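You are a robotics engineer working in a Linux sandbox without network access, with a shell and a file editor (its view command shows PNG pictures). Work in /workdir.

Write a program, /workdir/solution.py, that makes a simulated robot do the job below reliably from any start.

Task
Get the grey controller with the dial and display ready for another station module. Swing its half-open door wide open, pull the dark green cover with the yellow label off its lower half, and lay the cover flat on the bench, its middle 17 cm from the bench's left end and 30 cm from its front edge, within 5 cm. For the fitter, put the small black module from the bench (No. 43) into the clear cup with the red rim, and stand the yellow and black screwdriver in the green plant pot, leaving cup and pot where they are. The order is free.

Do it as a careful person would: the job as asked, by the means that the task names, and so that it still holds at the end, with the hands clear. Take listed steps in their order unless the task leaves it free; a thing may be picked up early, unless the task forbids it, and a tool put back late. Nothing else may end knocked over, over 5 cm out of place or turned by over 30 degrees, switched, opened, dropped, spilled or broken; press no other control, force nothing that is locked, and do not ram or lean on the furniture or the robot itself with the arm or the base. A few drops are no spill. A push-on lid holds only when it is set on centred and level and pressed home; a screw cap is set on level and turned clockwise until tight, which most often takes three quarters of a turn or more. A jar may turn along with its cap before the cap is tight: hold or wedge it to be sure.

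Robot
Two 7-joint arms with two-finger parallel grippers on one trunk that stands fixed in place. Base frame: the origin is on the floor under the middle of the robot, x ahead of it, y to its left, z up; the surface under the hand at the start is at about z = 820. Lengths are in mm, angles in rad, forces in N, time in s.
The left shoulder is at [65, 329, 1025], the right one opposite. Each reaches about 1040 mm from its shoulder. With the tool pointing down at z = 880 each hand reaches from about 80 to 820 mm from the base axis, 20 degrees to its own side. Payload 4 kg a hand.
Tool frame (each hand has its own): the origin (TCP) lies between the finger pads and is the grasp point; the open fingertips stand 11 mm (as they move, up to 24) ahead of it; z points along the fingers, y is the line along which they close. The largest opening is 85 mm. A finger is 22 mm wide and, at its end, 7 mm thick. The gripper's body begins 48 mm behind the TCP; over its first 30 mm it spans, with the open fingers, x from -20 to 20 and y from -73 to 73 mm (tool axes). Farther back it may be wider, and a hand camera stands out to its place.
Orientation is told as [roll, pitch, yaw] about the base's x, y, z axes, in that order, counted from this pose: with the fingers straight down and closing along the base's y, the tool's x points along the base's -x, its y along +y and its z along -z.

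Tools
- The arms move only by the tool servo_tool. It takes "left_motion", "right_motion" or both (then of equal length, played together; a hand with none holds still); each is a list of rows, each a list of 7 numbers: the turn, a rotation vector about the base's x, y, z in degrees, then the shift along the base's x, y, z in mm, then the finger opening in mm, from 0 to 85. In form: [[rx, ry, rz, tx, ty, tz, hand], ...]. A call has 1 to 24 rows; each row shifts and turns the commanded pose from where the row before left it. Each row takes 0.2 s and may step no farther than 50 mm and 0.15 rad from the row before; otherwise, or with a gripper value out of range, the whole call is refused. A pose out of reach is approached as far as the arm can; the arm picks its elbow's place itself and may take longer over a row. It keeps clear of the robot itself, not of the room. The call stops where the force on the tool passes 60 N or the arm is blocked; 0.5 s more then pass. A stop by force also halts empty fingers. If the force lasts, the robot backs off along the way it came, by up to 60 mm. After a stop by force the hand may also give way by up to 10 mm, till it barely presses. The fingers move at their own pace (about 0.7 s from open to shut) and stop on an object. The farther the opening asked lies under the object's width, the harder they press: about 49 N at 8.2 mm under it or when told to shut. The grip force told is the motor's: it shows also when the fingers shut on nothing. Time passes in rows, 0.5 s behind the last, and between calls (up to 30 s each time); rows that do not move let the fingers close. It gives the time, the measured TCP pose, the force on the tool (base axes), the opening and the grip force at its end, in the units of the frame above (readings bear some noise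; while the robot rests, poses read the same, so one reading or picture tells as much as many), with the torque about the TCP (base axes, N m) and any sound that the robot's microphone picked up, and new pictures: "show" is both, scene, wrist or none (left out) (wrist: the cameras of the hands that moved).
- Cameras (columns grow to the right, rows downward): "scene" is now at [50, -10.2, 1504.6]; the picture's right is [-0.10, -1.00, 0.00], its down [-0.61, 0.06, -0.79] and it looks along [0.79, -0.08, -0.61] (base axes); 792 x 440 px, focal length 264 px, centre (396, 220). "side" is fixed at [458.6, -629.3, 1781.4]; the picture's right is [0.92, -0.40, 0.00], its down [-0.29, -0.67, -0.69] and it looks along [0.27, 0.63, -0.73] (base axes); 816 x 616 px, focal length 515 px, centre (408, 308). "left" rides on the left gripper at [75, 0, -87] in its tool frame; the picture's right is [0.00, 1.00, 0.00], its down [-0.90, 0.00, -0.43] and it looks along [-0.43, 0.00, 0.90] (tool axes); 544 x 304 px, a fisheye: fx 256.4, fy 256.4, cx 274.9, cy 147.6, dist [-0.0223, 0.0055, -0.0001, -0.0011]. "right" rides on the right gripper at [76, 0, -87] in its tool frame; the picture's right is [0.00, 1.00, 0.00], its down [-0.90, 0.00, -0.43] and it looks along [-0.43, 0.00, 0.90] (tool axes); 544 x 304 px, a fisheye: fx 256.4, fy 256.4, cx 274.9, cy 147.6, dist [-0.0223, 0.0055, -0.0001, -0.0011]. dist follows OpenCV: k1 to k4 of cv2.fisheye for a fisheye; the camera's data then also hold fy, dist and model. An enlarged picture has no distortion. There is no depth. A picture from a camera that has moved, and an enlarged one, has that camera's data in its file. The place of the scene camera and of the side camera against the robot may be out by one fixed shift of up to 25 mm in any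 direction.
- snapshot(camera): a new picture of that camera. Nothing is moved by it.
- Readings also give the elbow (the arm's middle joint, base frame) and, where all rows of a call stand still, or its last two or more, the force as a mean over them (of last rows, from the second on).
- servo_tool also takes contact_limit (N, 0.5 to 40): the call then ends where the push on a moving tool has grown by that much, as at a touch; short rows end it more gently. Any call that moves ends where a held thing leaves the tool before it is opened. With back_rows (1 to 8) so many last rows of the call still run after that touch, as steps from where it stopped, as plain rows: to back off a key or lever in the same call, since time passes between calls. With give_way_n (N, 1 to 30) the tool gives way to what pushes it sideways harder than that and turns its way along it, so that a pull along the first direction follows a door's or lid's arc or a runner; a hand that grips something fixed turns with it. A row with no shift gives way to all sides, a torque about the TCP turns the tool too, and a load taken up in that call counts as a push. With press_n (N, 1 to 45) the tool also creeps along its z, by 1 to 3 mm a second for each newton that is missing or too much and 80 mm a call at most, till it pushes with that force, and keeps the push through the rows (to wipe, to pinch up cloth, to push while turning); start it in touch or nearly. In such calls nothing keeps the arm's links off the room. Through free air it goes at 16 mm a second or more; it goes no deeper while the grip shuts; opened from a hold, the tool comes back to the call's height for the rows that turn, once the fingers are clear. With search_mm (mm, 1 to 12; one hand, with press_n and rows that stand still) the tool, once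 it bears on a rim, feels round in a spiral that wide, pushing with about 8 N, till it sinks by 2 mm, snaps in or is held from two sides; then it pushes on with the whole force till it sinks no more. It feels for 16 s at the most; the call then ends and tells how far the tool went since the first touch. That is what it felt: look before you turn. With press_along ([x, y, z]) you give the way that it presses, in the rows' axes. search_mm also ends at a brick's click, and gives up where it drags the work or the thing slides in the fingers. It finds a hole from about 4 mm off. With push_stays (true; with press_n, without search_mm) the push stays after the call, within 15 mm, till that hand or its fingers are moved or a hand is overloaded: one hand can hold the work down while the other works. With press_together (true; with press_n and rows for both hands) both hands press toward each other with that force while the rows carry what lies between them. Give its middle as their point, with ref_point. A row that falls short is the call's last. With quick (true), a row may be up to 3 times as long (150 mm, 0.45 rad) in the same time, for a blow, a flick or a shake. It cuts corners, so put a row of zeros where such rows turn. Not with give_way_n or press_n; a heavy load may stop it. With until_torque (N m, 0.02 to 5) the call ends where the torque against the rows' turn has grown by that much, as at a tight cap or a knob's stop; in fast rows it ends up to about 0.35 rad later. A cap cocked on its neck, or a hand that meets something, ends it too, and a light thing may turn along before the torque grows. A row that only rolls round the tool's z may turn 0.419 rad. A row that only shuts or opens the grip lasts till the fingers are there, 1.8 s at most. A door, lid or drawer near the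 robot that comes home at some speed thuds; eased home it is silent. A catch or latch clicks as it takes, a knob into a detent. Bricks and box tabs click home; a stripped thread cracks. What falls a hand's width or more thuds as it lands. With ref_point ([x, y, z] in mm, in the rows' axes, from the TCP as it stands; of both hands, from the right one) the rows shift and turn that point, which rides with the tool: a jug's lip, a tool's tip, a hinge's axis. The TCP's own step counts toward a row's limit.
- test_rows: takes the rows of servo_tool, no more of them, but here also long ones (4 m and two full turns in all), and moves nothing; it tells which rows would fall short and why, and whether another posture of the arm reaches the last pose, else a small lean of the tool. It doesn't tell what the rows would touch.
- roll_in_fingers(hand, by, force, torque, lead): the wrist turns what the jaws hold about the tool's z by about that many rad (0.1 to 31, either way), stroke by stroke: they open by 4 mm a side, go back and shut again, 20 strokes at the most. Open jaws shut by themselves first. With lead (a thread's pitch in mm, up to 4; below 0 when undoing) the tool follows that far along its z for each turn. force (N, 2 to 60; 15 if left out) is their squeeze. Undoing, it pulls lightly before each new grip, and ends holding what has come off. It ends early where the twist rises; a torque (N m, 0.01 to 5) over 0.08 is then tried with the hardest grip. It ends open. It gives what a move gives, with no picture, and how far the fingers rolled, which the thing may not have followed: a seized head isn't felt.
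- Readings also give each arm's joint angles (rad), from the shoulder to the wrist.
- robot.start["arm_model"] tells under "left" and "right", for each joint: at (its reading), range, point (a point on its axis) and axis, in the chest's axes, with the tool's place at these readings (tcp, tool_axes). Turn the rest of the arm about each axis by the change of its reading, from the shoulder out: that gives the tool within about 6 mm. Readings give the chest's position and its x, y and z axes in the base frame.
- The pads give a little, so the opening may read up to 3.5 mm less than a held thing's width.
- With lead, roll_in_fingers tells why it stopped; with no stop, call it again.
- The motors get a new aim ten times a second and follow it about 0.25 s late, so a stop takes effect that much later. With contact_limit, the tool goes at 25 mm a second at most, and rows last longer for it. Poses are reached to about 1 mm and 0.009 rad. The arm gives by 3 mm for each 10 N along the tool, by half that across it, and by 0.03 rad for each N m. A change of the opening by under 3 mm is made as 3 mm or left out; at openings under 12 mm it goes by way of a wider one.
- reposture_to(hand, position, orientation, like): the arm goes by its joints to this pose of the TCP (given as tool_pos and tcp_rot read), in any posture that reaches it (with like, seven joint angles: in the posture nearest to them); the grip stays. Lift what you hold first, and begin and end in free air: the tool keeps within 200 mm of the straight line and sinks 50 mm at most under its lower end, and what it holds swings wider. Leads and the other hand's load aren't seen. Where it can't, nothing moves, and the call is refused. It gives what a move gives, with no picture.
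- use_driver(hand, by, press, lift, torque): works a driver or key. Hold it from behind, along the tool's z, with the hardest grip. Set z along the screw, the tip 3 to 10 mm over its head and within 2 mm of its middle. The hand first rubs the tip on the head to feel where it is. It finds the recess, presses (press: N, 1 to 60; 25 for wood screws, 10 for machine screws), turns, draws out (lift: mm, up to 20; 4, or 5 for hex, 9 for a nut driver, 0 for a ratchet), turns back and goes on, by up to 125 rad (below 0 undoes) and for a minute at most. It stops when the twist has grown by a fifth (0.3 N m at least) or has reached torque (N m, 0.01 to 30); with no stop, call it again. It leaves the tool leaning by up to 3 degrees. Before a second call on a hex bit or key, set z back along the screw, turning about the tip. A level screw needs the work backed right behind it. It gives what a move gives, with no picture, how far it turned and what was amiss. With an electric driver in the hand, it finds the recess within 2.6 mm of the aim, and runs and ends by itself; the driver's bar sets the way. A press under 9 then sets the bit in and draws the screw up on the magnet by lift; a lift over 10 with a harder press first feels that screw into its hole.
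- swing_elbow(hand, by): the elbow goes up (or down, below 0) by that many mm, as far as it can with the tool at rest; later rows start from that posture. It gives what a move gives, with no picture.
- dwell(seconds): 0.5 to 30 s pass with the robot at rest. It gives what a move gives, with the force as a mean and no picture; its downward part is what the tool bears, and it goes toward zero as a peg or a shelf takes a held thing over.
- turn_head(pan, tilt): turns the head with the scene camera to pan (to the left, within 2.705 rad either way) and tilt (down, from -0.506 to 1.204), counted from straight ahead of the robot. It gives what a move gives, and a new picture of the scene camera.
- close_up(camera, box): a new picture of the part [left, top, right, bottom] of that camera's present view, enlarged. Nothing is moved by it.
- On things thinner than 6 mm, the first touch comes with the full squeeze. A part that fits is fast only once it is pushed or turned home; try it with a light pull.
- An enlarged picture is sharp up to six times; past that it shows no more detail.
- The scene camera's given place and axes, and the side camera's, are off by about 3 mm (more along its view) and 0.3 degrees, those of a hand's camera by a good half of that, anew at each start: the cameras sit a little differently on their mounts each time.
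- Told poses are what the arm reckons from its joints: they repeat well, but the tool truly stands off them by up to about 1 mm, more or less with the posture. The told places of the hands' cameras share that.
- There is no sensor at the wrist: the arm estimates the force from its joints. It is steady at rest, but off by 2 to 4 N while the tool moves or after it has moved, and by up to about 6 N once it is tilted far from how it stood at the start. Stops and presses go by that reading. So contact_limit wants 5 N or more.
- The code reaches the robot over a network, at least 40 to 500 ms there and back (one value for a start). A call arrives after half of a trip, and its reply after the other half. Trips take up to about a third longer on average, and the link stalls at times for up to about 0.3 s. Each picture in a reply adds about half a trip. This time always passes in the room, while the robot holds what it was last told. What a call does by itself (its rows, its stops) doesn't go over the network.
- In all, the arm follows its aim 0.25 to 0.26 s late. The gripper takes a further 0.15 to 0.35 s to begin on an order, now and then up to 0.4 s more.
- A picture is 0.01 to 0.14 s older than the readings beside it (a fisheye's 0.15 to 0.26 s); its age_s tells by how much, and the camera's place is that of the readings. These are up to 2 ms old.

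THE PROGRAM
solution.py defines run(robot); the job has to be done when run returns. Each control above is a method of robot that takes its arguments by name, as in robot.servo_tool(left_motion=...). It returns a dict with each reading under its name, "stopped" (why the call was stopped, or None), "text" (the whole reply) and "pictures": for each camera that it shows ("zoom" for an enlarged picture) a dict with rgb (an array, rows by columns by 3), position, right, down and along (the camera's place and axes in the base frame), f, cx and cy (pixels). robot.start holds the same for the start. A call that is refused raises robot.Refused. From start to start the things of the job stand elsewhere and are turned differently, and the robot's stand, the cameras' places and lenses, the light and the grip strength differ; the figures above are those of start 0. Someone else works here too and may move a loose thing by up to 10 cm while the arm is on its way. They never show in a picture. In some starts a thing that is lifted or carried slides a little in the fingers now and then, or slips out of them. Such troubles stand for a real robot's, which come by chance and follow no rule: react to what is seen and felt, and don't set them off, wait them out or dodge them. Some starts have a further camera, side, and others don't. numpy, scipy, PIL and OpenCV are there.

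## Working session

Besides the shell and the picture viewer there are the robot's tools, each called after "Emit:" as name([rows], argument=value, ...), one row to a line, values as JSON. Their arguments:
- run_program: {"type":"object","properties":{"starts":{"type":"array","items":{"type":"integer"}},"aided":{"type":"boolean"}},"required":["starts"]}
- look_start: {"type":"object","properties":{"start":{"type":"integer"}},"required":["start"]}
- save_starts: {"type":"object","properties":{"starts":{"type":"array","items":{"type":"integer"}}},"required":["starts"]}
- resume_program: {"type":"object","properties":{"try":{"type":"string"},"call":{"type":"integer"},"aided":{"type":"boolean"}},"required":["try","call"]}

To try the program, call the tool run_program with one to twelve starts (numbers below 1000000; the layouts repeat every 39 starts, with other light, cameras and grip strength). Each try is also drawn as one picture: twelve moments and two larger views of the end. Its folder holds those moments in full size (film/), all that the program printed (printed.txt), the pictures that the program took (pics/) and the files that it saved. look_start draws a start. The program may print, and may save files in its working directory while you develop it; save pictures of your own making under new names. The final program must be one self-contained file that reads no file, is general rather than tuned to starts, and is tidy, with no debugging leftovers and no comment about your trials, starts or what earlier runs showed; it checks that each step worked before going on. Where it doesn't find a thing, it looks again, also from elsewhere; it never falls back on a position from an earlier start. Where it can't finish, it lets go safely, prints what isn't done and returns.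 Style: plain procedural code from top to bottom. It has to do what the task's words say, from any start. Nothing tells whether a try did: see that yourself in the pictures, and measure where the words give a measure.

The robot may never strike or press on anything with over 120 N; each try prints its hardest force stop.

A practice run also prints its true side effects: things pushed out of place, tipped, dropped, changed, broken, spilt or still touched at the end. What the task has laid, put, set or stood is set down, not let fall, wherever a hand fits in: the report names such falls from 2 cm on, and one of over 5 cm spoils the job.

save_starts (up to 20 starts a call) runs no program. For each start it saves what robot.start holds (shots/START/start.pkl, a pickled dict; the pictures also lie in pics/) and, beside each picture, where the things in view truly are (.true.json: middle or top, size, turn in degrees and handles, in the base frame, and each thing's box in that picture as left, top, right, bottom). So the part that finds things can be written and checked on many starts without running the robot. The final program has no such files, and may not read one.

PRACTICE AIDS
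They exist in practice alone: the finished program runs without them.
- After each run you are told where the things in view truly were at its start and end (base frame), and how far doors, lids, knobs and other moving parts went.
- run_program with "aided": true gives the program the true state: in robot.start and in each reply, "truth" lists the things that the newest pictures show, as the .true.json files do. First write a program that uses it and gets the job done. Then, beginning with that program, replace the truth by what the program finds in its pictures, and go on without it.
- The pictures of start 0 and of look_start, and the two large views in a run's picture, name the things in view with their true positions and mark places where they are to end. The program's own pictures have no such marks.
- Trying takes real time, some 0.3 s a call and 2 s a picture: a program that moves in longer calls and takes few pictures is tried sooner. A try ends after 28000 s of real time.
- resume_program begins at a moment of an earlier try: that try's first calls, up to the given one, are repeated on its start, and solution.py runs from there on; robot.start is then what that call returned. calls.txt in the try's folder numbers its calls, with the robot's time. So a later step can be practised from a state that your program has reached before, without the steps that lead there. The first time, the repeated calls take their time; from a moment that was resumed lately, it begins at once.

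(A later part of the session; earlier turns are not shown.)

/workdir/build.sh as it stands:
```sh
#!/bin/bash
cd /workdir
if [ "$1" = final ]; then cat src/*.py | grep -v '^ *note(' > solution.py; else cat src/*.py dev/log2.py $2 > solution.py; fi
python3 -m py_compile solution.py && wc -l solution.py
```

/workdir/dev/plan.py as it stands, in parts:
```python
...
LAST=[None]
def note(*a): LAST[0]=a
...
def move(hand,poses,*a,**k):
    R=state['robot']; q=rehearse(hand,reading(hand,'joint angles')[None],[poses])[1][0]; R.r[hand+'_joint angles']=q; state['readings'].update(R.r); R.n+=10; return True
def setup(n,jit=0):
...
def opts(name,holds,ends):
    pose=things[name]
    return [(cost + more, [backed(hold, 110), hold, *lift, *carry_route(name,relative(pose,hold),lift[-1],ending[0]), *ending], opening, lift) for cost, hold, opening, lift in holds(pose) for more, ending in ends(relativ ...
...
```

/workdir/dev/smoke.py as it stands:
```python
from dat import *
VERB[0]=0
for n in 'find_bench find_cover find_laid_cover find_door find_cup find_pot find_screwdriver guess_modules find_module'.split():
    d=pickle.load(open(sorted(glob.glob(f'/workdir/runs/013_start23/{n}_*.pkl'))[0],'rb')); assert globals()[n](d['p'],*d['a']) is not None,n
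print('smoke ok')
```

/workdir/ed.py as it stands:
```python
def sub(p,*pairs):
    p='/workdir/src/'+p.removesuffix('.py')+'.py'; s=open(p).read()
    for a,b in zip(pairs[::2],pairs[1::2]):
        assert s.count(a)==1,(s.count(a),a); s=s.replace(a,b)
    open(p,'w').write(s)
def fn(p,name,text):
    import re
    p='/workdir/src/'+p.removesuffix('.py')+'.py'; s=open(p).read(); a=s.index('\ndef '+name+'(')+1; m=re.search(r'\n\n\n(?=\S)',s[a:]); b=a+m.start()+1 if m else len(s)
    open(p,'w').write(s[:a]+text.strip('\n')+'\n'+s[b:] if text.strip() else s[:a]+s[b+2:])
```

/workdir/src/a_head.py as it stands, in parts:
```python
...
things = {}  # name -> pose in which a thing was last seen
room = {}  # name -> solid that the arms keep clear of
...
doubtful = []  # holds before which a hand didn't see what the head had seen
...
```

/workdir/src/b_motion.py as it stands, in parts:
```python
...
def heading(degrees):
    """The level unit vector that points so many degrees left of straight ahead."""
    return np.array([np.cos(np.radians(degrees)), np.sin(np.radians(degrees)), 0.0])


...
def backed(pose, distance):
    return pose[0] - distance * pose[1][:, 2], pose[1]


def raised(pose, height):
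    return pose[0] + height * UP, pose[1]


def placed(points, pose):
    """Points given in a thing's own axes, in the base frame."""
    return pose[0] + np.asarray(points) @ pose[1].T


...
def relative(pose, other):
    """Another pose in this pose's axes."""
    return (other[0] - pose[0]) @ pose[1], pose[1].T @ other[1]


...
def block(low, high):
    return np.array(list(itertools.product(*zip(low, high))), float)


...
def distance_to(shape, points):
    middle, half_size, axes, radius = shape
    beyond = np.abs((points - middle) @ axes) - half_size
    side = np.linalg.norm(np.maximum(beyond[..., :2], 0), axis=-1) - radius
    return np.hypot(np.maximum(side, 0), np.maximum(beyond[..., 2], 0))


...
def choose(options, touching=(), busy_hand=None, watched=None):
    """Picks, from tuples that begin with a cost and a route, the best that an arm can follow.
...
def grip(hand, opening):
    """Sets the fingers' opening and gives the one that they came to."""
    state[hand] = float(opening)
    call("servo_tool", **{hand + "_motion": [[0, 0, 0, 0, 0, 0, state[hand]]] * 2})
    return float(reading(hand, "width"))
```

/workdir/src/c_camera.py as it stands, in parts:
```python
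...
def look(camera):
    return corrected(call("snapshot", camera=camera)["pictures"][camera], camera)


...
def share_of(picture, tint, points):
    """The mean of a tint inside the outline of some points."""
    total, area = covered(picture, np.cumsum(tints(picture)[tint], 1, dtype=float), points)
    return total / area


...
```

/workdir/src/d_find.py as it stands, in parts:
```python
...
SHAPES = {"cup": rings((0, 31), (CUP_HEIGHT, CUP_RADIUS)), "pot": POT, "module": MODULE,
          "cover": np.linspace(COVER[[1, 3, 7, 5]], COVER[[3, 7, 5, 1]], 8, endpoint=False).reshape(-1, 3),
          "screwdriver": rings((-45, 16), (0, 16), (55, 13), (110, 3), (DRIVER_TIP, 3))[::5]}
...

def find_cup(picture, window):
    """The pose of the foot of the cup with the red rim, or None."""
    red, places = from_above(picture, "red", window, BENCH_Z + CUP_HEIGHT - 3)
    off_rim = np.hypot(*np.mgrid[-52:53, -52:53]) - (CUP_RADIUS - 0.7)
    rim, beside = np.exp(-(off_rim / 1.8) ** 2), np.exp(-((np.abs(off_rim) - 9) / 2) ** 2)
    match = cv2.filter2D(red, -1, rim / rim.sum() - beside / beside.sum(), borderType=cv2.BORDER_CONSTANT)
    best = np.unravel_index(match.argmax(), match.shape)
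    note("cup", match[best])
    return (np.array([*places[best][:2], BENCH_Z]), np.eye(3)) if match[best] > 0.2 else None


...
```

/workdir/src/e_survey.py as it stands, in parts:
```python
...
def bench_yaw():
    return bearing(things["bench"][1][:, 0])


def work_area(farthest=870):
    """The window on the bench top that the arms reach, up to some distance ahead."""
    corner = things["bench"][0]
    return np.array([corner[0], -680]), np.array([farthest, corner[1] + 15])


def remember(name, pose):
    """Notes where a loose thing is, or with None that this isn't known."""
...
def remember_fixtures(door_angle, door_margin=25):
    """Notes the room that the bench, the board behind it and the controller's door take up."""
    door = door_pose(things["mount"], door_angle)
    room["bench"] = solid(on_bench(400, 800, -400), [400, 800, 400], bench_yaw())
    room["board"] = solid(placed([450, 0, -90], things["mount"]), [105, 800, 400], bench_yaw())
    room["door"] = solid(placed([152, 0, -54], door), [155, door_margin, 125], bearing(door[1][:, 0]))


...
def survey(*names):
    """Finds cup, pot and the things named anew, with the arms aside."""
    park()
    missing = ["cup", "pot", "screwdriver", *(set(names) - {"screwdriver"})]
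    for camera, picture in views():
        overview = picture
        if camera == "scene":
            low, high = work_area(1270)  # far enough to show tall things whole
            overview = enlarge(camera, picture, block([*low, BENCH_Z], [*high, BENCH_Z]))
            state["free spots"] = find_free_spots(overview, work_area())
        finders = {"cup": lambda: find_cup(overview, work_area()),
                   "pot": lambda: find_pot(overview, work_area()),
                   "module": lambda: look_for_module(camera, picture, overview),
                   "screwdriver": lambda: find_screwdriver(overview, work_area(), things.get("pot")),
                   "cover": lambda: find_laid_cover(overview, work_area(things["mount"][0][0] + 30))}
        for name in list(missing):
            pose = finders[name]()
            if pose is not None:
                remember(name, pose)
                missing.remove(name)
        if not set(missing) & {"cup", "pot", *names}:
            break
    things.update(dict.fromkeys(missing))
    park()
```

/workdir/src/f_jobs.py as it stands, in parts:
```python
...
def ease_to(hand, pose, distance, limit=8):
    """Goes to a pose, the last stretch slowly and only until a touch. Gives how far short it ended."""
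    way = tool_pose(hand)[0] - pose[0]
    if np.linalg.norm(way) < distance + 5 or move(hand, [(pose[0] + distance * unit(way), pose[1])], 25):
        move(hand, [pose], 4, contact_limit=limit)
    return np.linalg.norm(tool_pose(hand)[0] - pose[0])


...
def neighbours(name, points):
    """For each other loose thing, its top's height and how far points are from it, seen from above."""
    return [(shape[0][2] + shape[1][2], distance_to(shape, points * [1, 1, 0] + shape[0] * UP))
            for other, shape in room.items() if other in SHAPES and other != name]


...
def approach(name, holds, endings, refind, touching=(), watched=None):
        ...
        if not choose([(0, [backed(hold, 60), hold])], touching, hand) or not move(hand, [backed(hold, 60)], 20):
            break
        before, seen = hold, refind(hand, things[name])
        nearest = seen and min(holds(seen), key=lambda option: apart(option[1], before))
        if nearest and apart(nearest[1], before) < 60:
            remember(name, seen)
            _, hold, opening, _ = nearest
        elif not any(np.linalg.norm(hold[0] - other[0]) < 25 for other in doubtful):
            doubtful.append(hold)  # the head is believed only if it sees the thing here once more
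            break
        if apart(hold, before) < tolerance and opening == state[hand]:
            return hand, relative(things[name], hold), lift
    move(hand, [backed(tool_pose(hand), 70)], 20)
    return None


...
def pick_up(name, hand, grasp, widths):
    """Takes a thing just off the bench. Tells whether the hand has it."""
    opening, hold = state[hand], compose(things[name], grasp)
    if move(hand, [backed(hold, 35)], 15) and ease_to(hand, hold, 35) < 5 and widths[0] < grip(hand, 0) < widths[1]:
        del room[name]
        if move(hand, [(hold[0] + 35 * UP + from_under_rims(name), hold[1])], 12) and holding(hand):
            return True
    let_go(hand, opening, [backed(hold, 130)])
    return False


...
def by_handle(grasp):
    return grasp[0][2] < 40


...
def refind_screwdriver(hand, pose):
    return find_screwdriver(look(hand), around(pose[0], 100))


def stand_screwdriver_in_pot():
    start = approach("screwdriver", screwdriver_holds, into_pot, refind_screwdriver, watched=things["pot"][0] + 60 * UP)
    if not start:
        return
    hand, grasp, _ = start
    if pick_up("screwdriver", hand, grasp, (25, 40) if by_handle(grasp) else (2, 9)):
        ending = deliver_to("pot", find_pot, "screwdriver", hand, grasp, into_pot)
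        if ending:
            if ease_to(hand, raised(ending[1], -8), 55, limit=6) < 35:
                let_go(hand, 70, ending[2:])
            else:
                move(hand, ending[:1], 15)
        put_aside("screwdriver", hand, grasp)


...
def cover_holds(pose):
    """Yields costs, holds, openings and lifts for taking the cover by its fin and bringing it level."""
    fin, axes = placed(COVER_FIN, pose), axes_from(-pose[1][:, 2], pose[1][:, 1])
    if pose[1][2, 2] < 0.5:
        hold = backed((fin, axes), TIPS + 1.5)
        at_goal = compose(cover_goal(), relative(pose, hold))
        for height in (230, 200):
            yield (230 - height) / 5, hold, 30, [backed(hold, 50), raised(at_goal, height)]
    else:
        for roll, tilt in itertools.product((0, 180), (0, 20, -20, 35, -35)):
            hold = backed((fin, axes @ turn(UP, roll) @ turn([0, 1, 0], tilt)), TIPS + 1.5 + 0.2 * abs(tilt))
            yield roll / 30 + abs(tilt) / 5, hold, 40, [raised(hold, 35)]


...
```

```bash
cd /workdir; cat > /tmp/e1.py <<'E'
from ed import *
sub('src/d_find.py',
'''def find_cup(picture, window):
    """The pose of the foot of the cup with the red rim, or None."""''',
'''def find_cup(picture, window, least=0.2):
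    """The pose of the upright cup's foot, if at least such a share of its red rim shows, or None."""''',
'if match[best] > 0.2 else None','if match[best] > least else None')
sub('src/e_survey.py','find_cup(overview, work_area()),','find_cup(overview, work_area(), 0.42),')
sub('src/f_jobs.py',
'''            doubtful.append(hold)  # the head is believed only if it sees the thing here once more
            break
''','''            doubtful.append(hold)  # the head is believed only if it sees the thing here once more
            break
        elif share_of(look(hand), "dark", things[name][0] + block([-6] * 3, [6] * 3)) < 0.3:
            break
''',
'''    if move(hand, [backed(hold, 35)], 15) and ease_to(hand, hold, 35) < 5 and widths[0] < grip(hand, 0) < widths[1]:
''','''    there = move(hand, [backed(hold, 35)], 15) and ease_to(hand, hold, 35) < 5
    if there and name == "screwdriver" and by_handle(grasp):  # the fingers can't feel a shift along its length
        seen = refind_screwdriver(hand, things[name])
        note("last look", seen and seen[0] - things[name][0])
        there = seen is None or np.linalg.norm(seen[0] - things[name][0]) < 18
    if there and widths[0] < grip(hand, 0) < widths[1]:
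''',
'(25, 40) if by_handle(grasp)','(28, 40) if by_handle(grasp)',
'''        for height in (230, 200):
            yield (230 - height) / 5, hold, 30, [backed(hold, 50), raised(at_goal, height)]
''','''        half_level = Rotation.from_matrix([hold[1], at_goal[1]]).mean().as_matrix()
        for height, swerve in itertools.product((230, 200), (80, 0)):  # a swerve to the left passes the cup by
            first, last = backed(hold, 50), raised(at_goal, height)
            midway = (first[0] + last[0]) / 2 + swerve * heading(bench_yaw() + 90), half_level
            yield (230 - height) / 5 + (80 - swerve) / 8, hold, 30, [first, midway, last]
''')
E
PYTHONPATH=/workdir python3 /tmp/e1.py; cat dev/plan.py
```

```text
import sys,glob,time,pickle,numpy as np
sys.path.insert(0,'/workdir')
for f in sorted(glob.glob('/workdir/src/*.py')): exec(compile(open(f).read(),f,'exec'))
from summ import truth
np.set_printoptions(precision=1,suppress=True,linewidth=200)
LAST=[None]
def note(*a): LAST[0]=a
class Fake:
    class Refused(Exception): pass
    def __init__(s,n): s.start=pickle.load(open(f'/workdir/shots/{n}/start.pkl','rb')); s.r=dict(s.start); s.n=0; s.z=[]
    def reposture_to(s,hand,position,orientation,like):
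        s.n+=1; s.z.append(position[2] if position else 0); s.r.update({hand+'_joint angles':like,hand+'_tool_pos':position,hand+'_tcp_rot':orientation}); return s.r
def move(hand,poses,*a,**k):
    R=state['robot']; q=rehearse(hand,reading(hand,'joint angles')[None],[poses])[1][0]; R.r[hand+'_joint angles']=q; state['readings'].update(R.r); R.n+=10; return True
def setup(n,jit=0):
    R=Fake(n); T=truth(n); rg=np.random.default_rng(n+jit)
    state.clear(); room.clear(); things.clear()
    state.update({"robot": R, "readings": dict(R.start), "left": 85.0, "right": 85.0, "head shift": np.zeros(3)})
    piv=np.array(T['controller door']['pivot']); G=np.array([piv[0]-386,piv[1]-40,820.])
    room["trunk"] = solid([0, 0, 800], [0, 0, 800], radius=130)
    room["stand"] = solid([0, 0, 450], [140, 420, 450])
    room["bench"] = solid([900, 0, 480], [750, 2000, 480])
    room["board"] = solid([1060, 0, 1000], [500, 2000, 1000])
    ok=all([take_posture(h,PARKED) for h in HANDS])
    things['bench']=(G+[-300,170,0],np.eye(3)); things['mount']=(G+[390,-150,403.5],axes_from(-heading(0),heading(-90)))
    remember_fixtures(80)
    def J(): return heading(rg.uniform(0,360))*100*bool(jit)
    c=lambda k:np.array(T[k]['centre'])+J()
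    remember('cup',(c('catch cup')*[1,1,0]+820*UP,np.eye(3))); remember('pot',(c('plastic plant pot')*[1,1,0]+820*UP,np.eye(3)))
    remember('module',(c('station module'),turn(UP,T['station module']['yaw']+90+bool(jit)*rg.uniform(-30,30))@turn([0,1,0],-10)))
    y=T['flat screwdriver']['yaw']; p=c('flat screwdriver')-59*heading(y); p[0]=max(p[0],G[0]-280); p[1]=min(p[1],G[1]+150); remember('screwdriver',(p,axes_from(heading(y),UP)))
    state['free spots']=np.array([[430,0,820.]])
    return ok,G
TT=[time.time()]
def tr(label,options,touching):
    t=TT[0]; c=choose(options,touching,watched=things['pot'][0]+60*UP if label=='sd' else None); TT[0]=time.time(); R=state['robot']; R.n=0; R.z=[]
    if c is None: return f'{label} NONE {time.time()-t:.0f}s'
    b=LAST[0][2]; dt=time.time()-t; a=take_posture(c[1],c[2]); k=R.n; w=LAST[0]; a2=take_posture(c[1],PARKED)
    if not a2: R.reposture_to(c[1],0,0,PARKED); state['readings'].update(R.r)
    return f"{label} {b[0][0]} {b[1]:.0f}/{b[2]:.0f} n{k} w{w[1]}/{w[2]}"+('' if a and a2 else ' NOWAY')
def opts(name,holds,ends):
    pose=things[name]
    return [(cost + more, [backed(hold, 110), hold, *lift, *carry_route(name,relative(pose,hold),lift[-1],ending[0]), *ending], opening, lift) for cost, hold, opening, lift in holds(pose) for more, ending in ends(relative(pose, hold))]
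if __name__=='__main__':
  jit=int(sys.argv[1])
  for n in eval(sys.argv[2]):
    try: ok,G=setup(n,jit)
    except KeyError as e: print(n,'no truth',e); continue
    remember_fixtures(80,50); room["unseen"] = solid(on_bench(400, 800), [400, 800, 130], bench_yaw())
    lk=tr('look',[(abs(way - 30) / 10, [backed((placed([-40, 0, 0], things['mount']) + 40 * UP, leaning(way, 100)), 225)]) for way in (10, 20, 30,40,50)],[]); del room['unseen']; remember_fixtures(80)
    o=[lk,tr('door',door_sweeps(63),['door'])]; remember_fixtures(160)
    o.append(tr('mod',opts('module',module_holds,into_cup),['module','cup'])); del room['module']
    o.append(tr('sd',opts('screwdriver',screwdriver_holds,into_pot),['screwdriver'])); del room['screwdriver']
    remember('cover',things['mount']); o.append(tr('cov',opts('cover',cover_holds,onto_goal),['cover','board']))
    print(n,'' if ok else 'NOPARK',G[:2],' | '.join(o),flush=True)Traceback (most recent call last):
  File "/tmp/e1.py", line 2, in <module>
    sub('src/d_find.py',
    ~~~^^^^^^^^^^^^^^^^^
    '''def find_cup(picture, window):
    ^^^^^^^^^^^^^^^^^^^^^^^^^^^^^^^^^
    ...<2 lines>...
        """The pose of the upright cup's foot, if at least such a share of its red rim shows, or None."""''',
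        ^^^^^^^^^^^^^^^^^^^^^^^^^^^^^^^^^^^^^^^^^^^^^^^^^^^^^^^^^^^^^^^^^^^^^^^^^^^^^^^^^^^^^^^^^^^^^^^^^^^^^
    'if match[best] > 0.2 else None','if match[best] > least else None')
    ^^^^^^^^^^^^^^^^^^^^^^^^^^^^^^^^^^^^^^^^^^^^^^^^^^^^^^^^^^^^^^^^^^^^
  File "/workdir/ed.py", line 2, in sub
    p='/workdir/src/'+p.removesuffix('.py')+'.py'; s=open(p).read()
                                                     ~~~~^^^
FileNotFoundError: [Errno 2] No such file or directory: '/workdir/src/src/d_find.py'
```

```bash
cd /workdir; grep -c "swerve" src/f_jobs.py; sed -i "s#sub('src/#sub('#" /tmp/e1.py; PYTHONPATH=/workdir python3 /tmp/e1.py; cat > dev/plan2.py <<'E'
from plan import *
jit=int(sys.argv[1])
for n in eval(sys.argv[2]):
    try: ok,G=setup(n,jit)
    except KeyError as e: print(n,'no truth',e); continue
    remember_fixtures(160); del room['module']; del room['screwdriver']; remember('cover',things['mount'])
    c=choose(opts('cover',cover_holds,onto_goal),['cover','board'])
    if not c: print(n,'NONE'); continue
    route=c[0][1]; grasp=relative(things['cover'],route[1]); load=(SHAPES['cover']-grasp[0])@grasp[1]
    from scipy.spatial.transform import Slerp
    pts=np.vstack([placed(load,(a[0]+s*(b[0]-a[0]),Slerp([0,1],Rotation.from_matrix([a[1],b[1]]))(s).as_matrix())) for a,b in zip(route[2:4],route[3:5]) for s in np.linspace(0,1,12)])
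    print(n,G[:2],LAST[0][2][:3],'swerve %.0f'%(route[3][0]-(route[2][0]+route[4][0])/2)[1],'door %.0f wall %.0f cup %.0f'%(distance_to(room['door'],pts).min(),things['mount'][0][0]-pts[:,0].max(),np.linalg.norm((pts-things['cup'][0])[:,:2],axis=1).min()-40),flush=True)
E
cd dev; export OMP_NUM_THREADS=1; (timeout 500 python3 -W ignore plan2.py 0 'range(0,20)' > /tmp/p1 2>&1 & timeout 500 python3 -W ignore plan2.py 0 'range(20,39)' > /tmp/p2 2>&1; wait); cat /tmp/p1 /tmp/p2 | sed 's/np.float64//g'
```

```text
0
0 [590.  20.] ('right', (0.0), (12.8)) swerve 80 door 62 wall 50 cup 51
1 [490.  70.] ('right', (1.0), (15.9)) swerve 80 door 62 wall 50 cup -32
2 [490. 120.] ('right', (0.0), (12.1)) swerve 80 door 62 wall 50 cup 60
3 [540. 170.] ('left', (0.0), (9.4)) swerve 80 door 62 wall 50 cup -28
4 [540. 120.] ('left', (0.0), (9.2)) swerve 80 door 62 wall 50 cup 84
5 [490. 120.] ('right', (1.0), (13.2)) swerve 80 door 62 wall 50 cup -12
6 [490. 170.] ('left', (0.0), (18.1)) swerve 80 door 62 wall 50 cup 90
7 [490. 120.] ('right', (0.0), (12.2)) swerve 80 door 62 wall 50 cup 36
8 [490. 120.] ('right', (0.0), (12.1)) swerve 80 door 62 wall 50 cup 25
9 [540. 170.] ('left', (0.0), (9.2)) swerve 80 door 62 wall 50 cup 129
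10 [490. 120.] ('right', (0.0), (12.2)) swerve 80 door 62 wall 50 cup -38
11 [490. 120.] ('right', (0.0), (12.1)) swerve 80 door 62 wall 50 cup 73
12 [490. 120.] ('right', (0.0), (12.1)) swerve 80 door 62 wall 50 cup 95
13 [540. 170.] ('left', (0.0), (9.2)) swerve 80 door 62 wall 50 cup 53
14 [540. 170.] ('left', (0.0), (9.2)) swerve 80 door 62 wall 50 cup 92
15 [490.  70.] ('right', (0.0), (9.6)) swerve 80 door 62 wall 50 cup 82
16 [490. 120.] ('right', (0.0), (12.1)) swerve 80 door 62 wall 50 cup 31
17 [490. 170.] ('left', (0.0), (18.1)) swerve 80 door 62 wall 50 cup -20
18 [540. 270.] ('left', (0.0), (9.3)) swerve 80 door 62 wall 50 cup 5
19 [490. 120.] ('right', (0.0), (12.1)) swerve 80 door 62 wall 50 cup -27
20 [490. 120.] ('right', (0.0), (12.1)) swerve 80 door 62 wall 50 cup 27
21 [490.  70.] ('right', (0.0), (9.6)) swerve 80 door 62 wall 50 cup 127
22 [490. 120.] ('right', (0.0), (12.2)) swerve 80 door 62 wall 50 cup 102
23 [490.  70.] ('right', (0.0), (9.5)) swerve 80 door 62 wall 50 cup 73
24 [540. 170.] ('left', (0.0), (9.2)) swerve 80 door 62 wall 50 cup 32
25 [590. 220.] ('left', (0.0), (9.3)) swerve 80 door 62 wall 50 cup 52
26 [490. 120.] ('right', (0.0), (12.1)) swerve 80 door 62 wall 50 cup 33
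27 [540. 170.] ('left', (0.0), (9.2)) swerve 80 door 62 wall 50 cup 7
28 [490. 120.] ('right', (0.0), (12.2)) swerve 80 door 62 wall 50 cup 33
29 [490. 220.] ('left', (0.0), (9.3)) swerve 80 door 62 wall 50 cup 75
30 [490. 170.] ('left', (0.0), (18.1)) swerve 80 door 62 wall 50 cup 101
31 [540. 170.] ('left', (0.0), (9.2)) swerve 80 door 62 wall 50 cup -13
32 [540. 120.] ('left', (0.0), (9.2)) swerve 80 door 62 wall 50 cup 158
33 [490.  70.] ('right', (0.0), (9.6)) swerve 80 door 62 wall 50 cup 2
34 [490. 120.] ('right', (0.0), (12.1)) swerve 80 door 62 wall 50 cup 89
35 [590. 120.] ('left', (0.0), (9.5)) swerve 80 door 62 wall 50 cup 68
36 [490. 170.] ('left', (0.0), (18.1)) swerve 80 door 62 wall 50 cup -24
37 [540. 170.] ('left', (0.0), (9.2)) swerve 80 door 62 wall 50 cup 84
38 [490. 170.] ('left', (0.0), (18.1)) swerve 80 door 62 wall 50 cup 22
```

```bash
cd /workdir; cat > /tmp/e2.py <<'E'
from ed import *
sub('f_jobs.py',
'''(80, 0)):  # a swerve to the left passes the cup by
''','''(80, 0)):
''',
'''            yield (230 - height) / 5 + (80 - swerve) / 8, hold, 30, [first, midway, last]
''','''            over_things = sum(max(200 - distance, 0) for _, distance in neighbours("cover", midway[0]))
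            yield (230 - height) / 5 + swerve / 80 + over_things / 6, hold, 30, [first, midway, last]
''')
E
PYTHONPATH=/workdir python3 /tmp/e2.py; ./build.sh dev; cd dev; export OMP_NUM_THREADS=1; timeout 200 python3 -W ignore plan2.py 0 '(1,9,28,35)' | sed 's/np.float64//g'; timeout 350 python3 -W ignore smoke.py 2>&1 | tail -5
```

```text
1435 solution.py
1 [490.  70.] ('right', (16.8), (31.7)) swerve 0 door 73 wall 50 cup -35
9 [540. 170.] ('left', (1.0), (10.2)) swerve 80 door 62 wall 50 cup 129
28 [490. 120.] ('right', (6.4), (18.6)) swerve 80 door 62 wall 50 cup 33
35 [590. 120.] ('left', (1.0), (10.5)) swerve 80 door 62 wall 50 cup 68
smoke ok
```

Emit:
run_program(starts=[219,223,6,25], aided=true)

```text
start 219: the program ran to its end; ended at 281 s after 128 calls; force stops 0; side effects: none; picture: runs/029_start219/film.png
truly, at the start (base frame, mm): controller door middle [775.0, 199.0, 1277.0], turned to 80.0 degrees (shut 0.0, open 165.0); terminal cover middle [924.0, 20.0, 1224.0], turned -90.0 degrees; bench top top [615.0, -430.0, 820.0], turned -90.0 degrees; station module middle [663.0, 125.0, 837.0], turned -82.0 degrees; catch cup middle [706.0, -40.0, 868.0], turned 34.0 degrees; flat screwdriver middle [411.0, 39.0, 835.0], turned -76.0 degrees; plastic plant pot middle [513.0, -437.0, 880.0], turned -155.0 degrees; door latch middle [653.0, 184.0, 1258.0], turned to 0.0 degrees (shut 90.0, open 0.0); sponge middle [380.0, -550.0, 836.0]; block battery middle [666.0, -199.0, 828.0], turned -70.0 degrees
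truly, at the end (base frame, mm): controller door middle [886.0, 356.0, 1277.0], turned to 159.2 degrees (shut 0.0, open 165.0); terminal cover middle [540.0, 168.0, 829.0], turned -90.0 degrees; bench top top [615.0, -430.0, 820.0], turned -90.0 degrees; station module middle [711.0, -35.0, 841.0], turned 124.0 degrees; catch cup middle [710.0, -35.0, 868.0], turned 33.0 degrees; flat screwdriver middle [547.0, -419.0, 926.0], turned -150.0 degrees; plastic plant pot middle [512.0, -437.0, 880.0], turned -155.0 degrees; insulating tape middle [350.0, -750.0, 829.0], turned -90.0 degrees; cross screwdriver middle [320.0, -1000.0, 835.0], turned -90.0 degrees; sponge middle [380.0, -550.0, 836.0]; barbed elbow middle [537.0, -852.0, 831.0], turned -90.0 degrees
truly, parts that move: controller door turns from 0 (shut) to 165 (open) degrees: 80 at the start, 80 to 159.2 on the way, 159.2 at the end; door latch turns from 90 (shut) to 0 (open) degrees: 0 at the start, 0 to 0 on the way, 0 at the end; drip timer door turns from 0 (shut) to 115 (open) degrees: 0 at the start, 0 to 0 on the way, 0 at the end; station one bleed lever turns from 0 (shut) to 90 (open) degrees: 0 at the start, 0 to 0 on the way, 0 at the end; controller dial turns from 0 (shut) to 315 (open) degrees: 0 at the start, 0 to 0 on the way, 0 at the end; controller start button slides from 0 (shut) to 2 (open) mm: -0 at the start, -0 to -0 on the way, -0 at the end; program slider slides from 0 (shut) to 20 (open) mm: 0 at the start, 0 to 0 on the way, 0 at the end; receiver antenna turns from 0 (shut) to 90 (open) degrees: 0 at the start, 0 to 0 on the way, 0 at the end

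start 223: the program ran to its end; ended at 321 s after 145 calls; force stops 0; side effects: none; picture: runs/029_start223/film.png
truly, at the start (base frame, mm): controller door middle [725.0, 149.0, 1277.0], turned to 80.0 degrees (shut 0.0, open 165.0); terminal cover middle [874.0, -30.0, 1224.0], turned -90.0 degrees; bench top top [565.0, -480.0, 820.0], turned -90.0 degrees; station module middle [613.0, 75.0, 837.0], turned -82.0 degrees; catch cup middle [645.0, -82.0, 868.0], turned -8.0 degrees; flat screwdriver middle [389.0, 167.0, 835.0], turned 86.0 degrees; plastic plant pot middle [472.0, -487.0, 880.0], turned -86.0 degrees; door latch middle [603.0, 134.0, 1258.0], turned to 0.0 degrees (shut 90.0, open 0.0); block battery middle [616.0, -249.0, 828.0], turned -70.0 degrees; sponge middle [330.0, -600.0, 836.0]
truly, at the end (base frame, mm): controller door middle [839.0, 307.0, 1277.0], turned to 160.0 degrees (shut 0.0, open 165.0); terminal cover middle [492.0, 127.0, 829.0], turned -90.0 degrees; bench top top [565.0, -480.0, 820.0], turned -90.0 degrees; station module middle [642.0, -85.0, 841.0], turned 0.0 degrees; catch cup middle [644.0, -84.0, 868.0], turned -8.0 degrees; flat screwdriver middle [439.0, -460.0, 922.0], turned -12.0 degrees; plastic plant pot middle [472.0, -487.0, 880.0], turned -86.0 degrees; insulating tape middle [300.0, -800.0, 829.0], turned -90.0 degrees; sponge middle [330.0, -600.0, 836.0]; cross screwdriver middle [270.0, -1050.0, 835.0], turned -90.0 degrees; barbed elbow middle [487.0, -902.0, 831.0], turned -90.0 degrees; pipe offcut middle [500.0, -760.0, 828.0], turned -60.0 degrees; barbed tee middle [487.0, -968.0, 831.0], turned -90.0 degrees
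truly, parts that move: controller door turns from 0 (shut) to 165 (open) degrees: 80 at the start, 80 to 160 on the way, 160 at the end; door latch turns from 90 (shut) to 0 (open) degrees: 0 at the start, 0 to 0 on the way, 0 at the end; drip timer door turns from 0 (shut) to 115 (open) degrees: 0 at the start, 0 to 0 on the way, 0 at the end; controller dial turns from 0 (shut) to 315 (open) degrees: 0 at the start, 0 to 0 on the way, 0 at the end; rain bypass switch slides from 0 (shut) to 13 (open) mm: -0 at the start, -0 to -0 on the way, -0 at the end; station one bleed lever turns from 0 (shut) to 90 (open) degrees: 0 at the start, 0 to 0 on the way, 0 at the end; program slider slides from 0 (shut) to 20 (open) mm: 0 at the start, 0 to 0 on the way, 0 at the end; receiver antenna turns from 0 (shut) to 90 (open) degrees: 0 at the start, 0 to 0 on the way, 0 at the end

start 6: the program ran to its end; ended at 342 s after 138 calls; force stops 0; side effects: none; picture: runs/029_start6/film.png
truly, at the start (base frame, mm): controller door middle [725.0, 199.0, 1277.0], turned to 80.0 degrees (shut 0.0, open 165.0); terminal cover middle [874.0, 20.0, 1224.0], turned -90.0 degrees; bench top top [565.0, -430.0, 820.0], turned -90.0 degrees; station module middle [613.0, 125.0, 837.0], turned -82.0 degrees; catch cup middle [628.0, -92.0, 868.0], turned -144.0 degrees; flat screwdriver middle [295.0, 174.0, 835.0], turned 37.0 degrees; plastic plant pot middle [463.0, -142.0, 880.0], turned -113.0 degrees; door latch middle [603.0, 184.0, 1258.0], turned to 0.0 degrees (shut 90.0, open 0.0); sponge middle [330.0, -550.0, 836.0]; block battery middle [616.0, -199.0, 828.0], turned -70.0 degrees; catch cup middle [655.0, -560.0, 868.0], turned -90.0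 degrees
truly, at the end (base frame, mm): controller door middle [842.0, 358.0, 1277.0], turned to 161.5 degrees (shut 0.0, open 165.0); terminal cover middle [492.0, 169.0, 829.0], turned -90.0 degrees; bench top top [565.0, -430.0, 820.0], turned -90.0 degrees; station module middle [630.0, -92.0, 841.0], turned 117.0 degrees; catch cup middle [626.0, -91.0, 868.0], turned -143.0 degrees; flat screwdriver middle [467.0, -102.0, 927.0], turned -89.0 degrees; plastic plant pot middle [463.0, -142.0, 880.0], turned -113.0 degrees; insulating tape middle [300.0, -750.0, 829.0], turned -90.0 degrees; cross screwdriver middle [270.0, -1000.0, 835.0], turned -90.0 degrees; sponge middle [330.0, -550.0, 836.0]; barbed elbow middle [487.0, -852.0, 831.0], turned -90.0 degrees; barbed tee middle [487.0, -918.0, 831.0], turned -90.0 degrees; pipe offcut middle [500.0, -710.0, 828.0], turned -60.0 degrees; samples tray middle [510.0, -890.0, 840.0], turned -90.0 degrees
truly, parts that move: controller door turns from 0 (shut) to 165 (open) degrees: 80 at the start, 80 to 161.5 on the way, 161.5 at the end; door latch turns from 90 (shut) to 0 (open) degrees: 0 at the start, 0 to 0 on the way, 0 at the end; station one bleed lever turns from 0 (shut) to 90 (open) degrees: 0 at the start, 0 to 0 on the way, 0 at the end; drip timer door turns from 0 (shut) to 115 (open) degrees: 0 at the start, 0 to 0 on the way, 0 at the end; controller dial turns from 0 (shut) to 315 (open) degrees: 0 at the start, 0 to 0 on the way, 0 at the end; receiver antenna turns from 0 (shut) to 90 (open) degrees: 0 at the start, 0 to 0 on the way, 0 at the end; station three bleed lever turns from 0 (shut) to 90 (open) degrees: 0 at the start, 0 to 0 on the way, 0 at the end; controller start button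 slides from 0 (shut) to 2 (open) mm: -0 at the start, -0 to -0 on the way, -0 at the end

start 25: the program ran to its end; ended at 461 s after 170 calls; force stops 0; side effects: terminal cover was dropped, not set down; terminal cover doesn't lie flat; picture: runs/029_start25/film.png
truly, at the start (base frame, mm): controller door middle [825.0, 249.0, 1277.0], turned to 80.0 degrees (shut 0.0, open 165.0); terminal cover middle [974.0, 70.0, 1224.0], turned -90.0 degrees; bench top top [665.0, -380.0, 820.0], turned -90.0 degrees; station module middle [713.0, 175.0, 837.0], turned -82.0 degrees; catch cup middle [591.0, 22.0, 868.0], turned 68.0 degrees; flat screwdriver middle [378.0, 90.0, 835.0], turned -127.0 degrees; plastic plant pot middle [579.0, -351.0, 880.0], turned -39.0 degrees; sponge middle [430.0, -500.0, 836.0]; door latch middle [703.0, 234.0, 1258.0], turned to 0.0 degrees (shut 90.0, open 0.0)
truly, at the end (base frame, mm): controller door middle [938.0, 407.0, 1277.0], turned to 159.8 degrees (shut 0.0, open 165.0); terminal cover middle [850.0, 137.0, 826.0], turned -104.0 degrees; bench top top [665.0, -380.0, 820.0], turned -90.0 degrees; station module middle [588.0, 23.0, 841.0], turned -175.0 degrees; catch cup middle [591.0, 23.0, 868.0], turned 68.0 degrees; flat screwdriver middle [613.0, -331.0, 927.0], turned -154.0 degrees; plastic plant pot middle [579.0, -351.0, 880.0], turned -40.0 degrees; insulating tape middle [400.0, -700.0, 829.0], turned -90.0 degrees; cross screwdriver middle [370.0, -950.0, 835.0], turned -90.0 degrees
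truly, parts that move: controller door turns from 0 (shut) to 165 (open) degrees: 80 at the start, 80 to 159.8 on the way, 159.8 at the end; door latch turns from 90 (shut) to 0 (open) degrees: 0 at the start, 0 to 0 on the way, 0 at the end; drip timer door turns from 0 (shut) to 115 (open) degrees: 0 at the start, 0 to 0 on the way, -0 at the end; station one bleed lever turns from 0 (shut) to 90 (open) degrees: 0 at the start, 0 to 0 on the way, 0 at the end; controller dial turns from 0 (shut) to 315 (open) degrees: 0 at the start, 0 to 0 on the way, 0 at the end; controller start button slides from 0 (shut) to 2 (open) mm: -0 at the start, -0 to -0 on the way, -0 at the end; next button slides from 0 (shut) to 2 (open) mm: -0 at the start, -0 to -0 on the way, -0 at the end; program slider slides from 0 (shut) to 20 (open) mm: 0 at the start, 0 to 0 on the way, 0 at the end
```

```bash
cd /workdir; ./build.sh final; grep -H "last look" runs/029_*/printed.txt; for s in 25 223; do echo "--- $s"; sed -n '/== lay_cover$/,/== lay_cover ->/p' runs/029_start$s/printed.txt | cut -c1-210 | head -32; done
```

```text
1378 solution.py
runs/029_start219/printed.txt:  . last look [-0.43 -0.76  0.  ]
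runs/029_start223/printed.txt:  . last look [-58.31  25.08   0.  ]
runs/029_start223/printed.txt:  . last look [0.18 0.01 0.  ]
runs/029_start25/printed.txt:  . last look [ 0.22 -0.48  0.  ]
runs/029_start6/printed.txt:  . last look [ 0.08 -0.38  0.  ]
--- 25
== lay_cover
  . choose 1248 ('left', 1.0, 10.3, array([ 0.17,  0.77, -0.63,  1.38,  2.39,  0.93, -2.12]))
  . way 1593 71 [-0.04  0.25 -0.43  1.56  1.1   1.3  -0.97]
  [93] 246.7 repos l p[583.1, 429.0, 1190.8] w30.0 g0.0 F[0.4, 0.0, 0.7] dq 0.04  
  [94] 251.6 repos l p[843.0, 68.9, 1197.7] w30.0 g0.0 F[-0.2, -1.2, 0.3] dq 0.01  
  . choose 1 ('left', 1.0, 6.6, array([ 0.17,  0.77, -0.61,  1.38,  2.39,  0.93, -2.12]))
  [95] 253.0 servo l p[843.0, 69.3, 1198.0] w30.0 g0.1 F[-0.2, -1.2, 0.3]   
  . choose 1 ('left', 0, 5.0, array([ 0.17,  0.77, -0.61,  1.38,  2.39,  0.93, -2.13]))
  [96] 254.6 servo l p[892.0, 68.5, 1198.3] w30.0 g0.1 F[-0.4, 0.0, -0.8]   
  [97] snapshot left
  [98] close_up left
  SEEN cover [ 974.1   70.2 1222.5] ERR [ 0.1  0.2 -1.5]
  [99] 257.5 servo l p[914.5, 70.8, 1197.2] w30.0 g0.0 F[0.5, -0.2, 0.4]   
  [100] 261.0 servo l p[956.0, 71.6, 1199.4] w30.0 g0.1 F[-2.1, -1.0, 0.3]  stopped in row 13 (left hand): the force on the tool changed by as much as was asked; the commanded pose now lies on the row's line, a
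  [101] 262.2 servo l p[955.0, 71.0, 1197.9] w30.0 g0.1 F[-0.4, -1.0, 0.8]   
  [102] 264.2 servo l p[954.9, 71.3, 1198.0] w5.6 g43.8 F[-1.0, 0.5, 0.2]   
  T terminal cover [961.0, 83.0, 909.0] -95.0 74 
  [103] 266.3 servo l p[929.9, 70.4, 1198.8] w0.0 g24.0 F[-0.3, -1.5, 0.9]   ['heard: pop, thud']
  T terminal cover [850.0, 137.0, 826.0] -104.0 168 
  [104] 268.0 servo l p[930.0, 70.4, 1198.4] w12.0 g0.0 F[-0.3, -1.4, 1.0]   
  [105] 269.8 servo l p[930.0, 70.4, 1198.5] w30.0 g0.0 F[-0.4, -1.3, 1.0]   
  [106] 271.9 servo l p[844.2, 71.7, 1198.0] w30.0 g0.1 F[0.4, -0.2, 0.1]   
== lay_cover -> None 26
--- 223
== lay_cover
  . choose 1248 ('right', 6.6, 18.8, array([ 0.65,  0.56, -0.05,  1.63, -0.95, -0.9 ,  0.75]))
  . way 1991 59 [ 0.06  0.25 -0.27  1.47 -0.44  0.63  0.44]
  [109] 255.5 repos r p[668.0, -258.3, 1174.4] w69.9 g0.1 F[2.6, -1.6, -1.2] dq 0.01  
  [110] 257.2 repos r p[656.8, -53.7, 1197.8] w69.9 g0.0 F[1.0, 0.5, -0.6] dq 0.05  
  [111] 258.9 repos r p[701.1, -21.1, 1206.8] w69.9 g0.1 F[3.1, 0.6, -0.7] dq 0.06  
  [112] 261.1 servo r p[753.5, -8.8, 1207.1] w69.9 g0.0 F[3.0, 0.1, -0.3]   
  [113] 263.2 repos r p[742.1, -29.4, 1201.3] w69.9 g0.1 F[3.5, 1.1, 1.2] dq 0.02  
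  . choose 1 ('right', 6.6, 12.4, array([ 0.66,  0.55, -0.02,  1.63, -0.94, -0.88,  0.73]))
  [114] 264.9 servo r p[741.8, -29.2, 1201.3] w30.0 g0.0 F[4.0, 1.1, -0.5]   
  . choose 1 ('right', 0, 5.0, array([ 0.66,  0.56, -0.02,  1.63, -0.96, -0.89,  0.74]))
  [115] 266.1 servo r p[792.2, -29.3, 1201.6] w30.0 g0.1 F[1.9, 0.9, 0.1]   
  [116] snapshot right
  [117] close_up right
  SEEN cover [ 871.8  -27.7 1226.1] ERR [-2.2  2.3  2.1]
  [118] 267.6 servo r p[811.8, -27.6, 1201.5] w30.0 g0.0 F[4.0, 0.8, 2.2]   
  [119] 271.1 servo r p[855.9, -27.1, 1200.2] w30.0 g0.0 F[-0.3, 0.3, 0.1]  stopped in row 13 (right hand): the force on the tool changed by as much as was asked; the commanded pose now lies on the row's line, 
  [120] 271.9 servo r p[854.4, -27.8, 1202.4] w30.0 g0.1 F[1.2, 0.6, -1.3]   
  [121] 273.6 servo r p[854.7, -27.6, 1200.9] w5.7 g38.0 F[2.7, 0.2, -1.3]   
  T terminal cover [848.0, -30.0, 1226.0] -90.0 90 
  [122] 275.5 servo r p[828.9, -27.0, 1203.0] w5.7 g38.2 F[2.2, 1.0, 0.8]   ['heard: pop']
  T terminal cover [490.0, 116.0, 1060.0] -90.0 0 
  [123] 279.1 servo r p[466.3, 118.5, 1079.1] w5.7 g38.1 F[1.7, 1.3, -0.7]   
  INHAND cover [24.  3. 19.]
  . choose 312 ('right', 0.0, 5.6, array([ 0.66,  0.85, -0.71,  0.55, -2.61, -1.83,  2.13]))
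  T terminal cover [492.0, 116.0, 874.0] -90.0 1 
  [124] 282.5 servo r p[468.5, 119.0, 893.6] w5.7 g37.8 F[1.1, 0.5, -1.2]   
  INHAND cover [23.  3. 20.]
  T terminal cover [491.0, 117.0, 829.0] -90.0 0 
  [125] 285.5 servo r p[467.8, 119.8, 848.2] w5.7 g37.8 F[1.5, -0.4, 3.1]   
  INHAND cover [23.  3. 19.]
  [126] 287.0 servo r p[467.8, 119.7, 847.7] w12.2 g0.0 F[0.2, 0.0, 2.8]   
```

View /workdir/runs/029_start25/film.png

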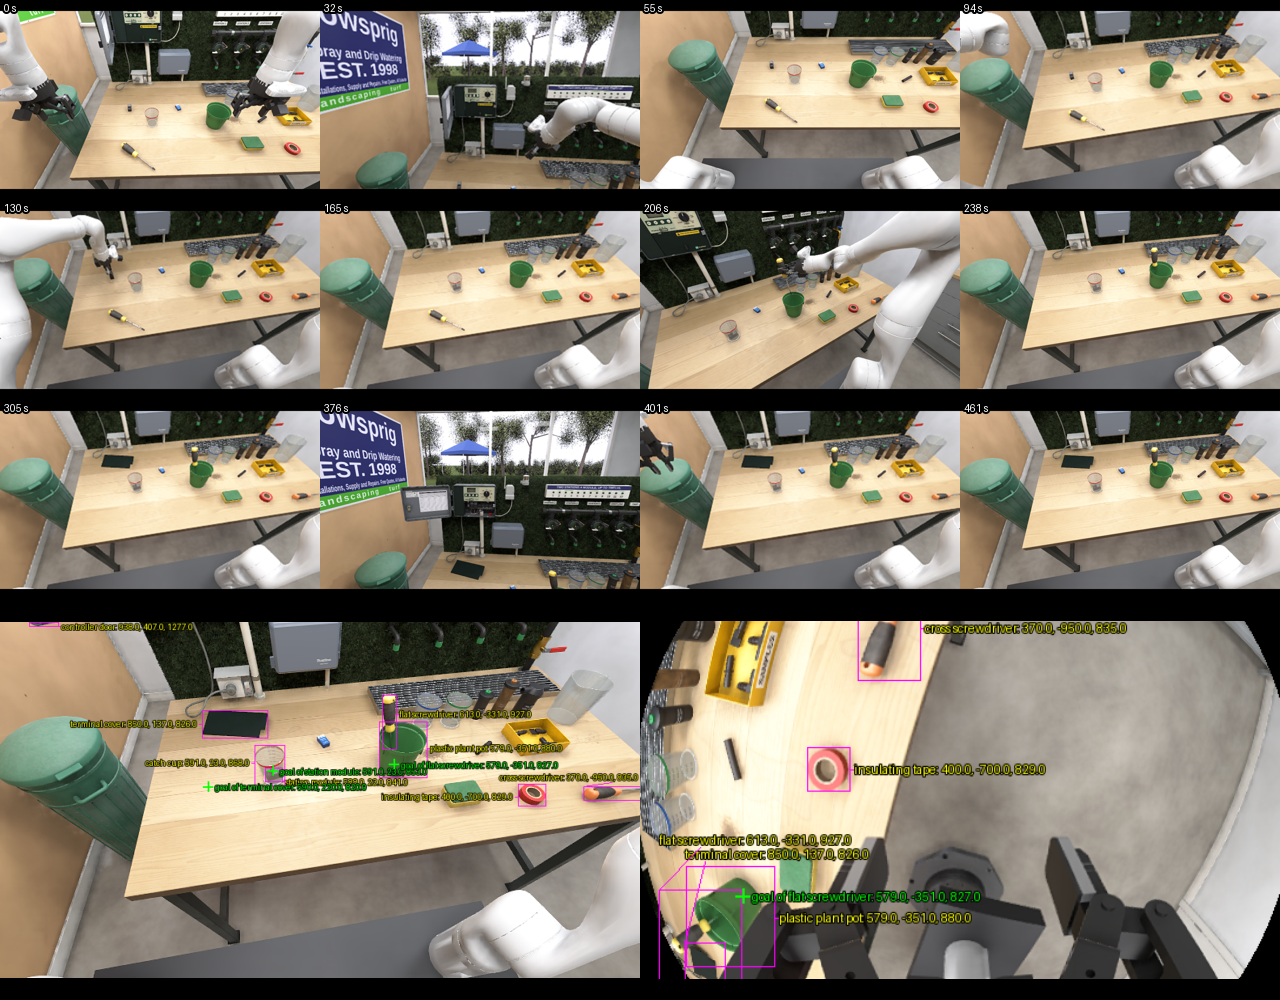

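```bash
cd /workdir; for f in runs/0[12]*/printed.txt; do l=$(grep -m1 -B1 'INHAND cover' $f | tr '\n' ' ' | sed -E 's/.* (g[0-9.]+) .*INHAND cover/\1/'); [ -n "$l" ] && echo -n "$(echo $f | cut -d/ -f2 | sed s/_start/:/) $l; "; done; echo; grep -H -E "heard: pop" runs/0[12]*/printed.txt | grep -v ' w5' | cut -c1-200
cat > dev/pull.py <<'E'
def run(robot):
    for i in range(13):
        r = robot.servo_tool(left_motion=[[0, 0, 0, -2, 0, 0, 0]])
        t = [t for t in r.get("truth", []) if t["name"] == "terminal cover"]
        print(r["time_s"], r["left_tool_pos"], r["left_ft_force"], r["left_width"], r["left_finger_force"], t and (t[0]["centre"], t[0].get("tilt")), [l for l in r["text"].split("\n") if "heard" in l])
E
cp dev/pull.py solution.py
```

```text
011:1 g45.8 [20.  2. 22.] ; 011:11 g38.5 [23.  3. 19.] ; 011:2 g46.0 [19.  2. 19.] ; 011:3 g36.9 [26.  2. 19.] ; 011:7 g46.5 [22.  2. 24.] ; 012:12 g42.0 [25.  3. 18.] ; 012:13 g34.4 [21.  2. 20.] ; 012:14 g36.1 [20.  2. 21.] ; 012:15 g34.4 [19.  2. 21.] ; 012:16 g47.6 [18.  3. 30.] ; 012:19 g39.6 [14.  2. 26.] ; 012:20 g40.6 [22.  1. 22.] ; 013:17 g34.1 [24.  3. 20.] ; 013:21 g39.1 [25.  2. 19.] ; 013:22 g44.9 [25.  3. 19.] ; 013:23 g47.6 [23.  1. 23.] ; 013:24 g47.3 [24.  2. 19.] ; 013:26 g39.8 [22.  3. 21.] ; 013:27 g44.8 [23.  3. 20.] ; 013:28 g49.0 [24.  3. 18.] ; 015:29 g45.2 [24.  4. 18.] ; 015:30 g39.0 [22.  2. 21.] ; 015:32 g40.2 [21.  1. 19.] ; 015:35 g38.4 [22.  3. 18.] ; 029:219 g43.0 [24.  3. 18.] ; 029:223 g38.1 [24.  3. 19.] ; 029:6 g48.0 [22.  3. 18.] ; 
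runs/010_start0/printed.txt:  [141] 300.4 servo r p[927.3, -138.2, 1203.0] w6.4 g47.8 F[10.8, 0.4, 2.6]   ['heard: pop']
runs/010_start7/printed.txt:  [124] 258.1 servo r p[828.5, -35.7, 1199.4] w7.2 g48.9 F[9.8, 1.0, 0.9]   ['heard: pop']
runs/010_start8/printed.txt:  [119] 242.1 servo r p[827.8, -37.5, 1202.2] w7.2 g45.5 F[7.7, -2.3, -0.6]   ['heard: pop']
runs/011_start10/printed.txt:  [101] 242.5 servo r p[832.3, -32.6, 1201.5] w6.8 g40.1 F[6.5, -2.8, 0.1]   ['heard: pop']
runs/011_start7/printed.txt:  [99] 215.2 servo r p[833.2, -35.0, 1199.6] w6.8 g47.8 F[9.0, 0.3, -0.2]   ['heard: pop']
runs/012_start15/printed.txt:  [100] 225.0 servo r p[832.4, -83.9, 1203.1] w6.7 g35.0 F[5.7, 0.8, -0.6]   ['heard: pop']
runs/012_start16/printed.txt:  [105] 219.3 servo r p[832.5, -33.6, 1200.9] w6.9 g48.4 F[9.5, 0.7, 1.0]   ['heard: pop']
runs/012_start19/printed.txt:  [103] 226.1 servo r p[832.9, -34.3, 1205.8] w6.2 g39.8 F[6.7, -1.2, -1.9]   ['heard: pop']
runs/012_start20/printed.txt:  [108] 235.8 servo r p[832.8, -34.7, 1198.1] w6.9 g42.2 F[4.4, 0.3, -0.6]   ['heard: pop']
runs/013_start23/printed.txt:  [102] 260.4 servo r p[832.9, -83.9, 1198.0] w6.7 g48.2 F[7.0, -0.5, 2.8]   ['heard: pop']
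runs/013_start26/printed.txt:  [102] 253.7 servo r p[833.2, -33.4, 1200.1] w6.9 g41.1 F[5.5, -1.2, -3.1]   ['heard: pop']
runs/029_start25/printed.txt:  [103] 266.3 servo l p[929.9, 70.4, 1198.8] w0.0 g24.0 F[-0.3, -1.5, 0.9]   ['heard: pop, thud']
```

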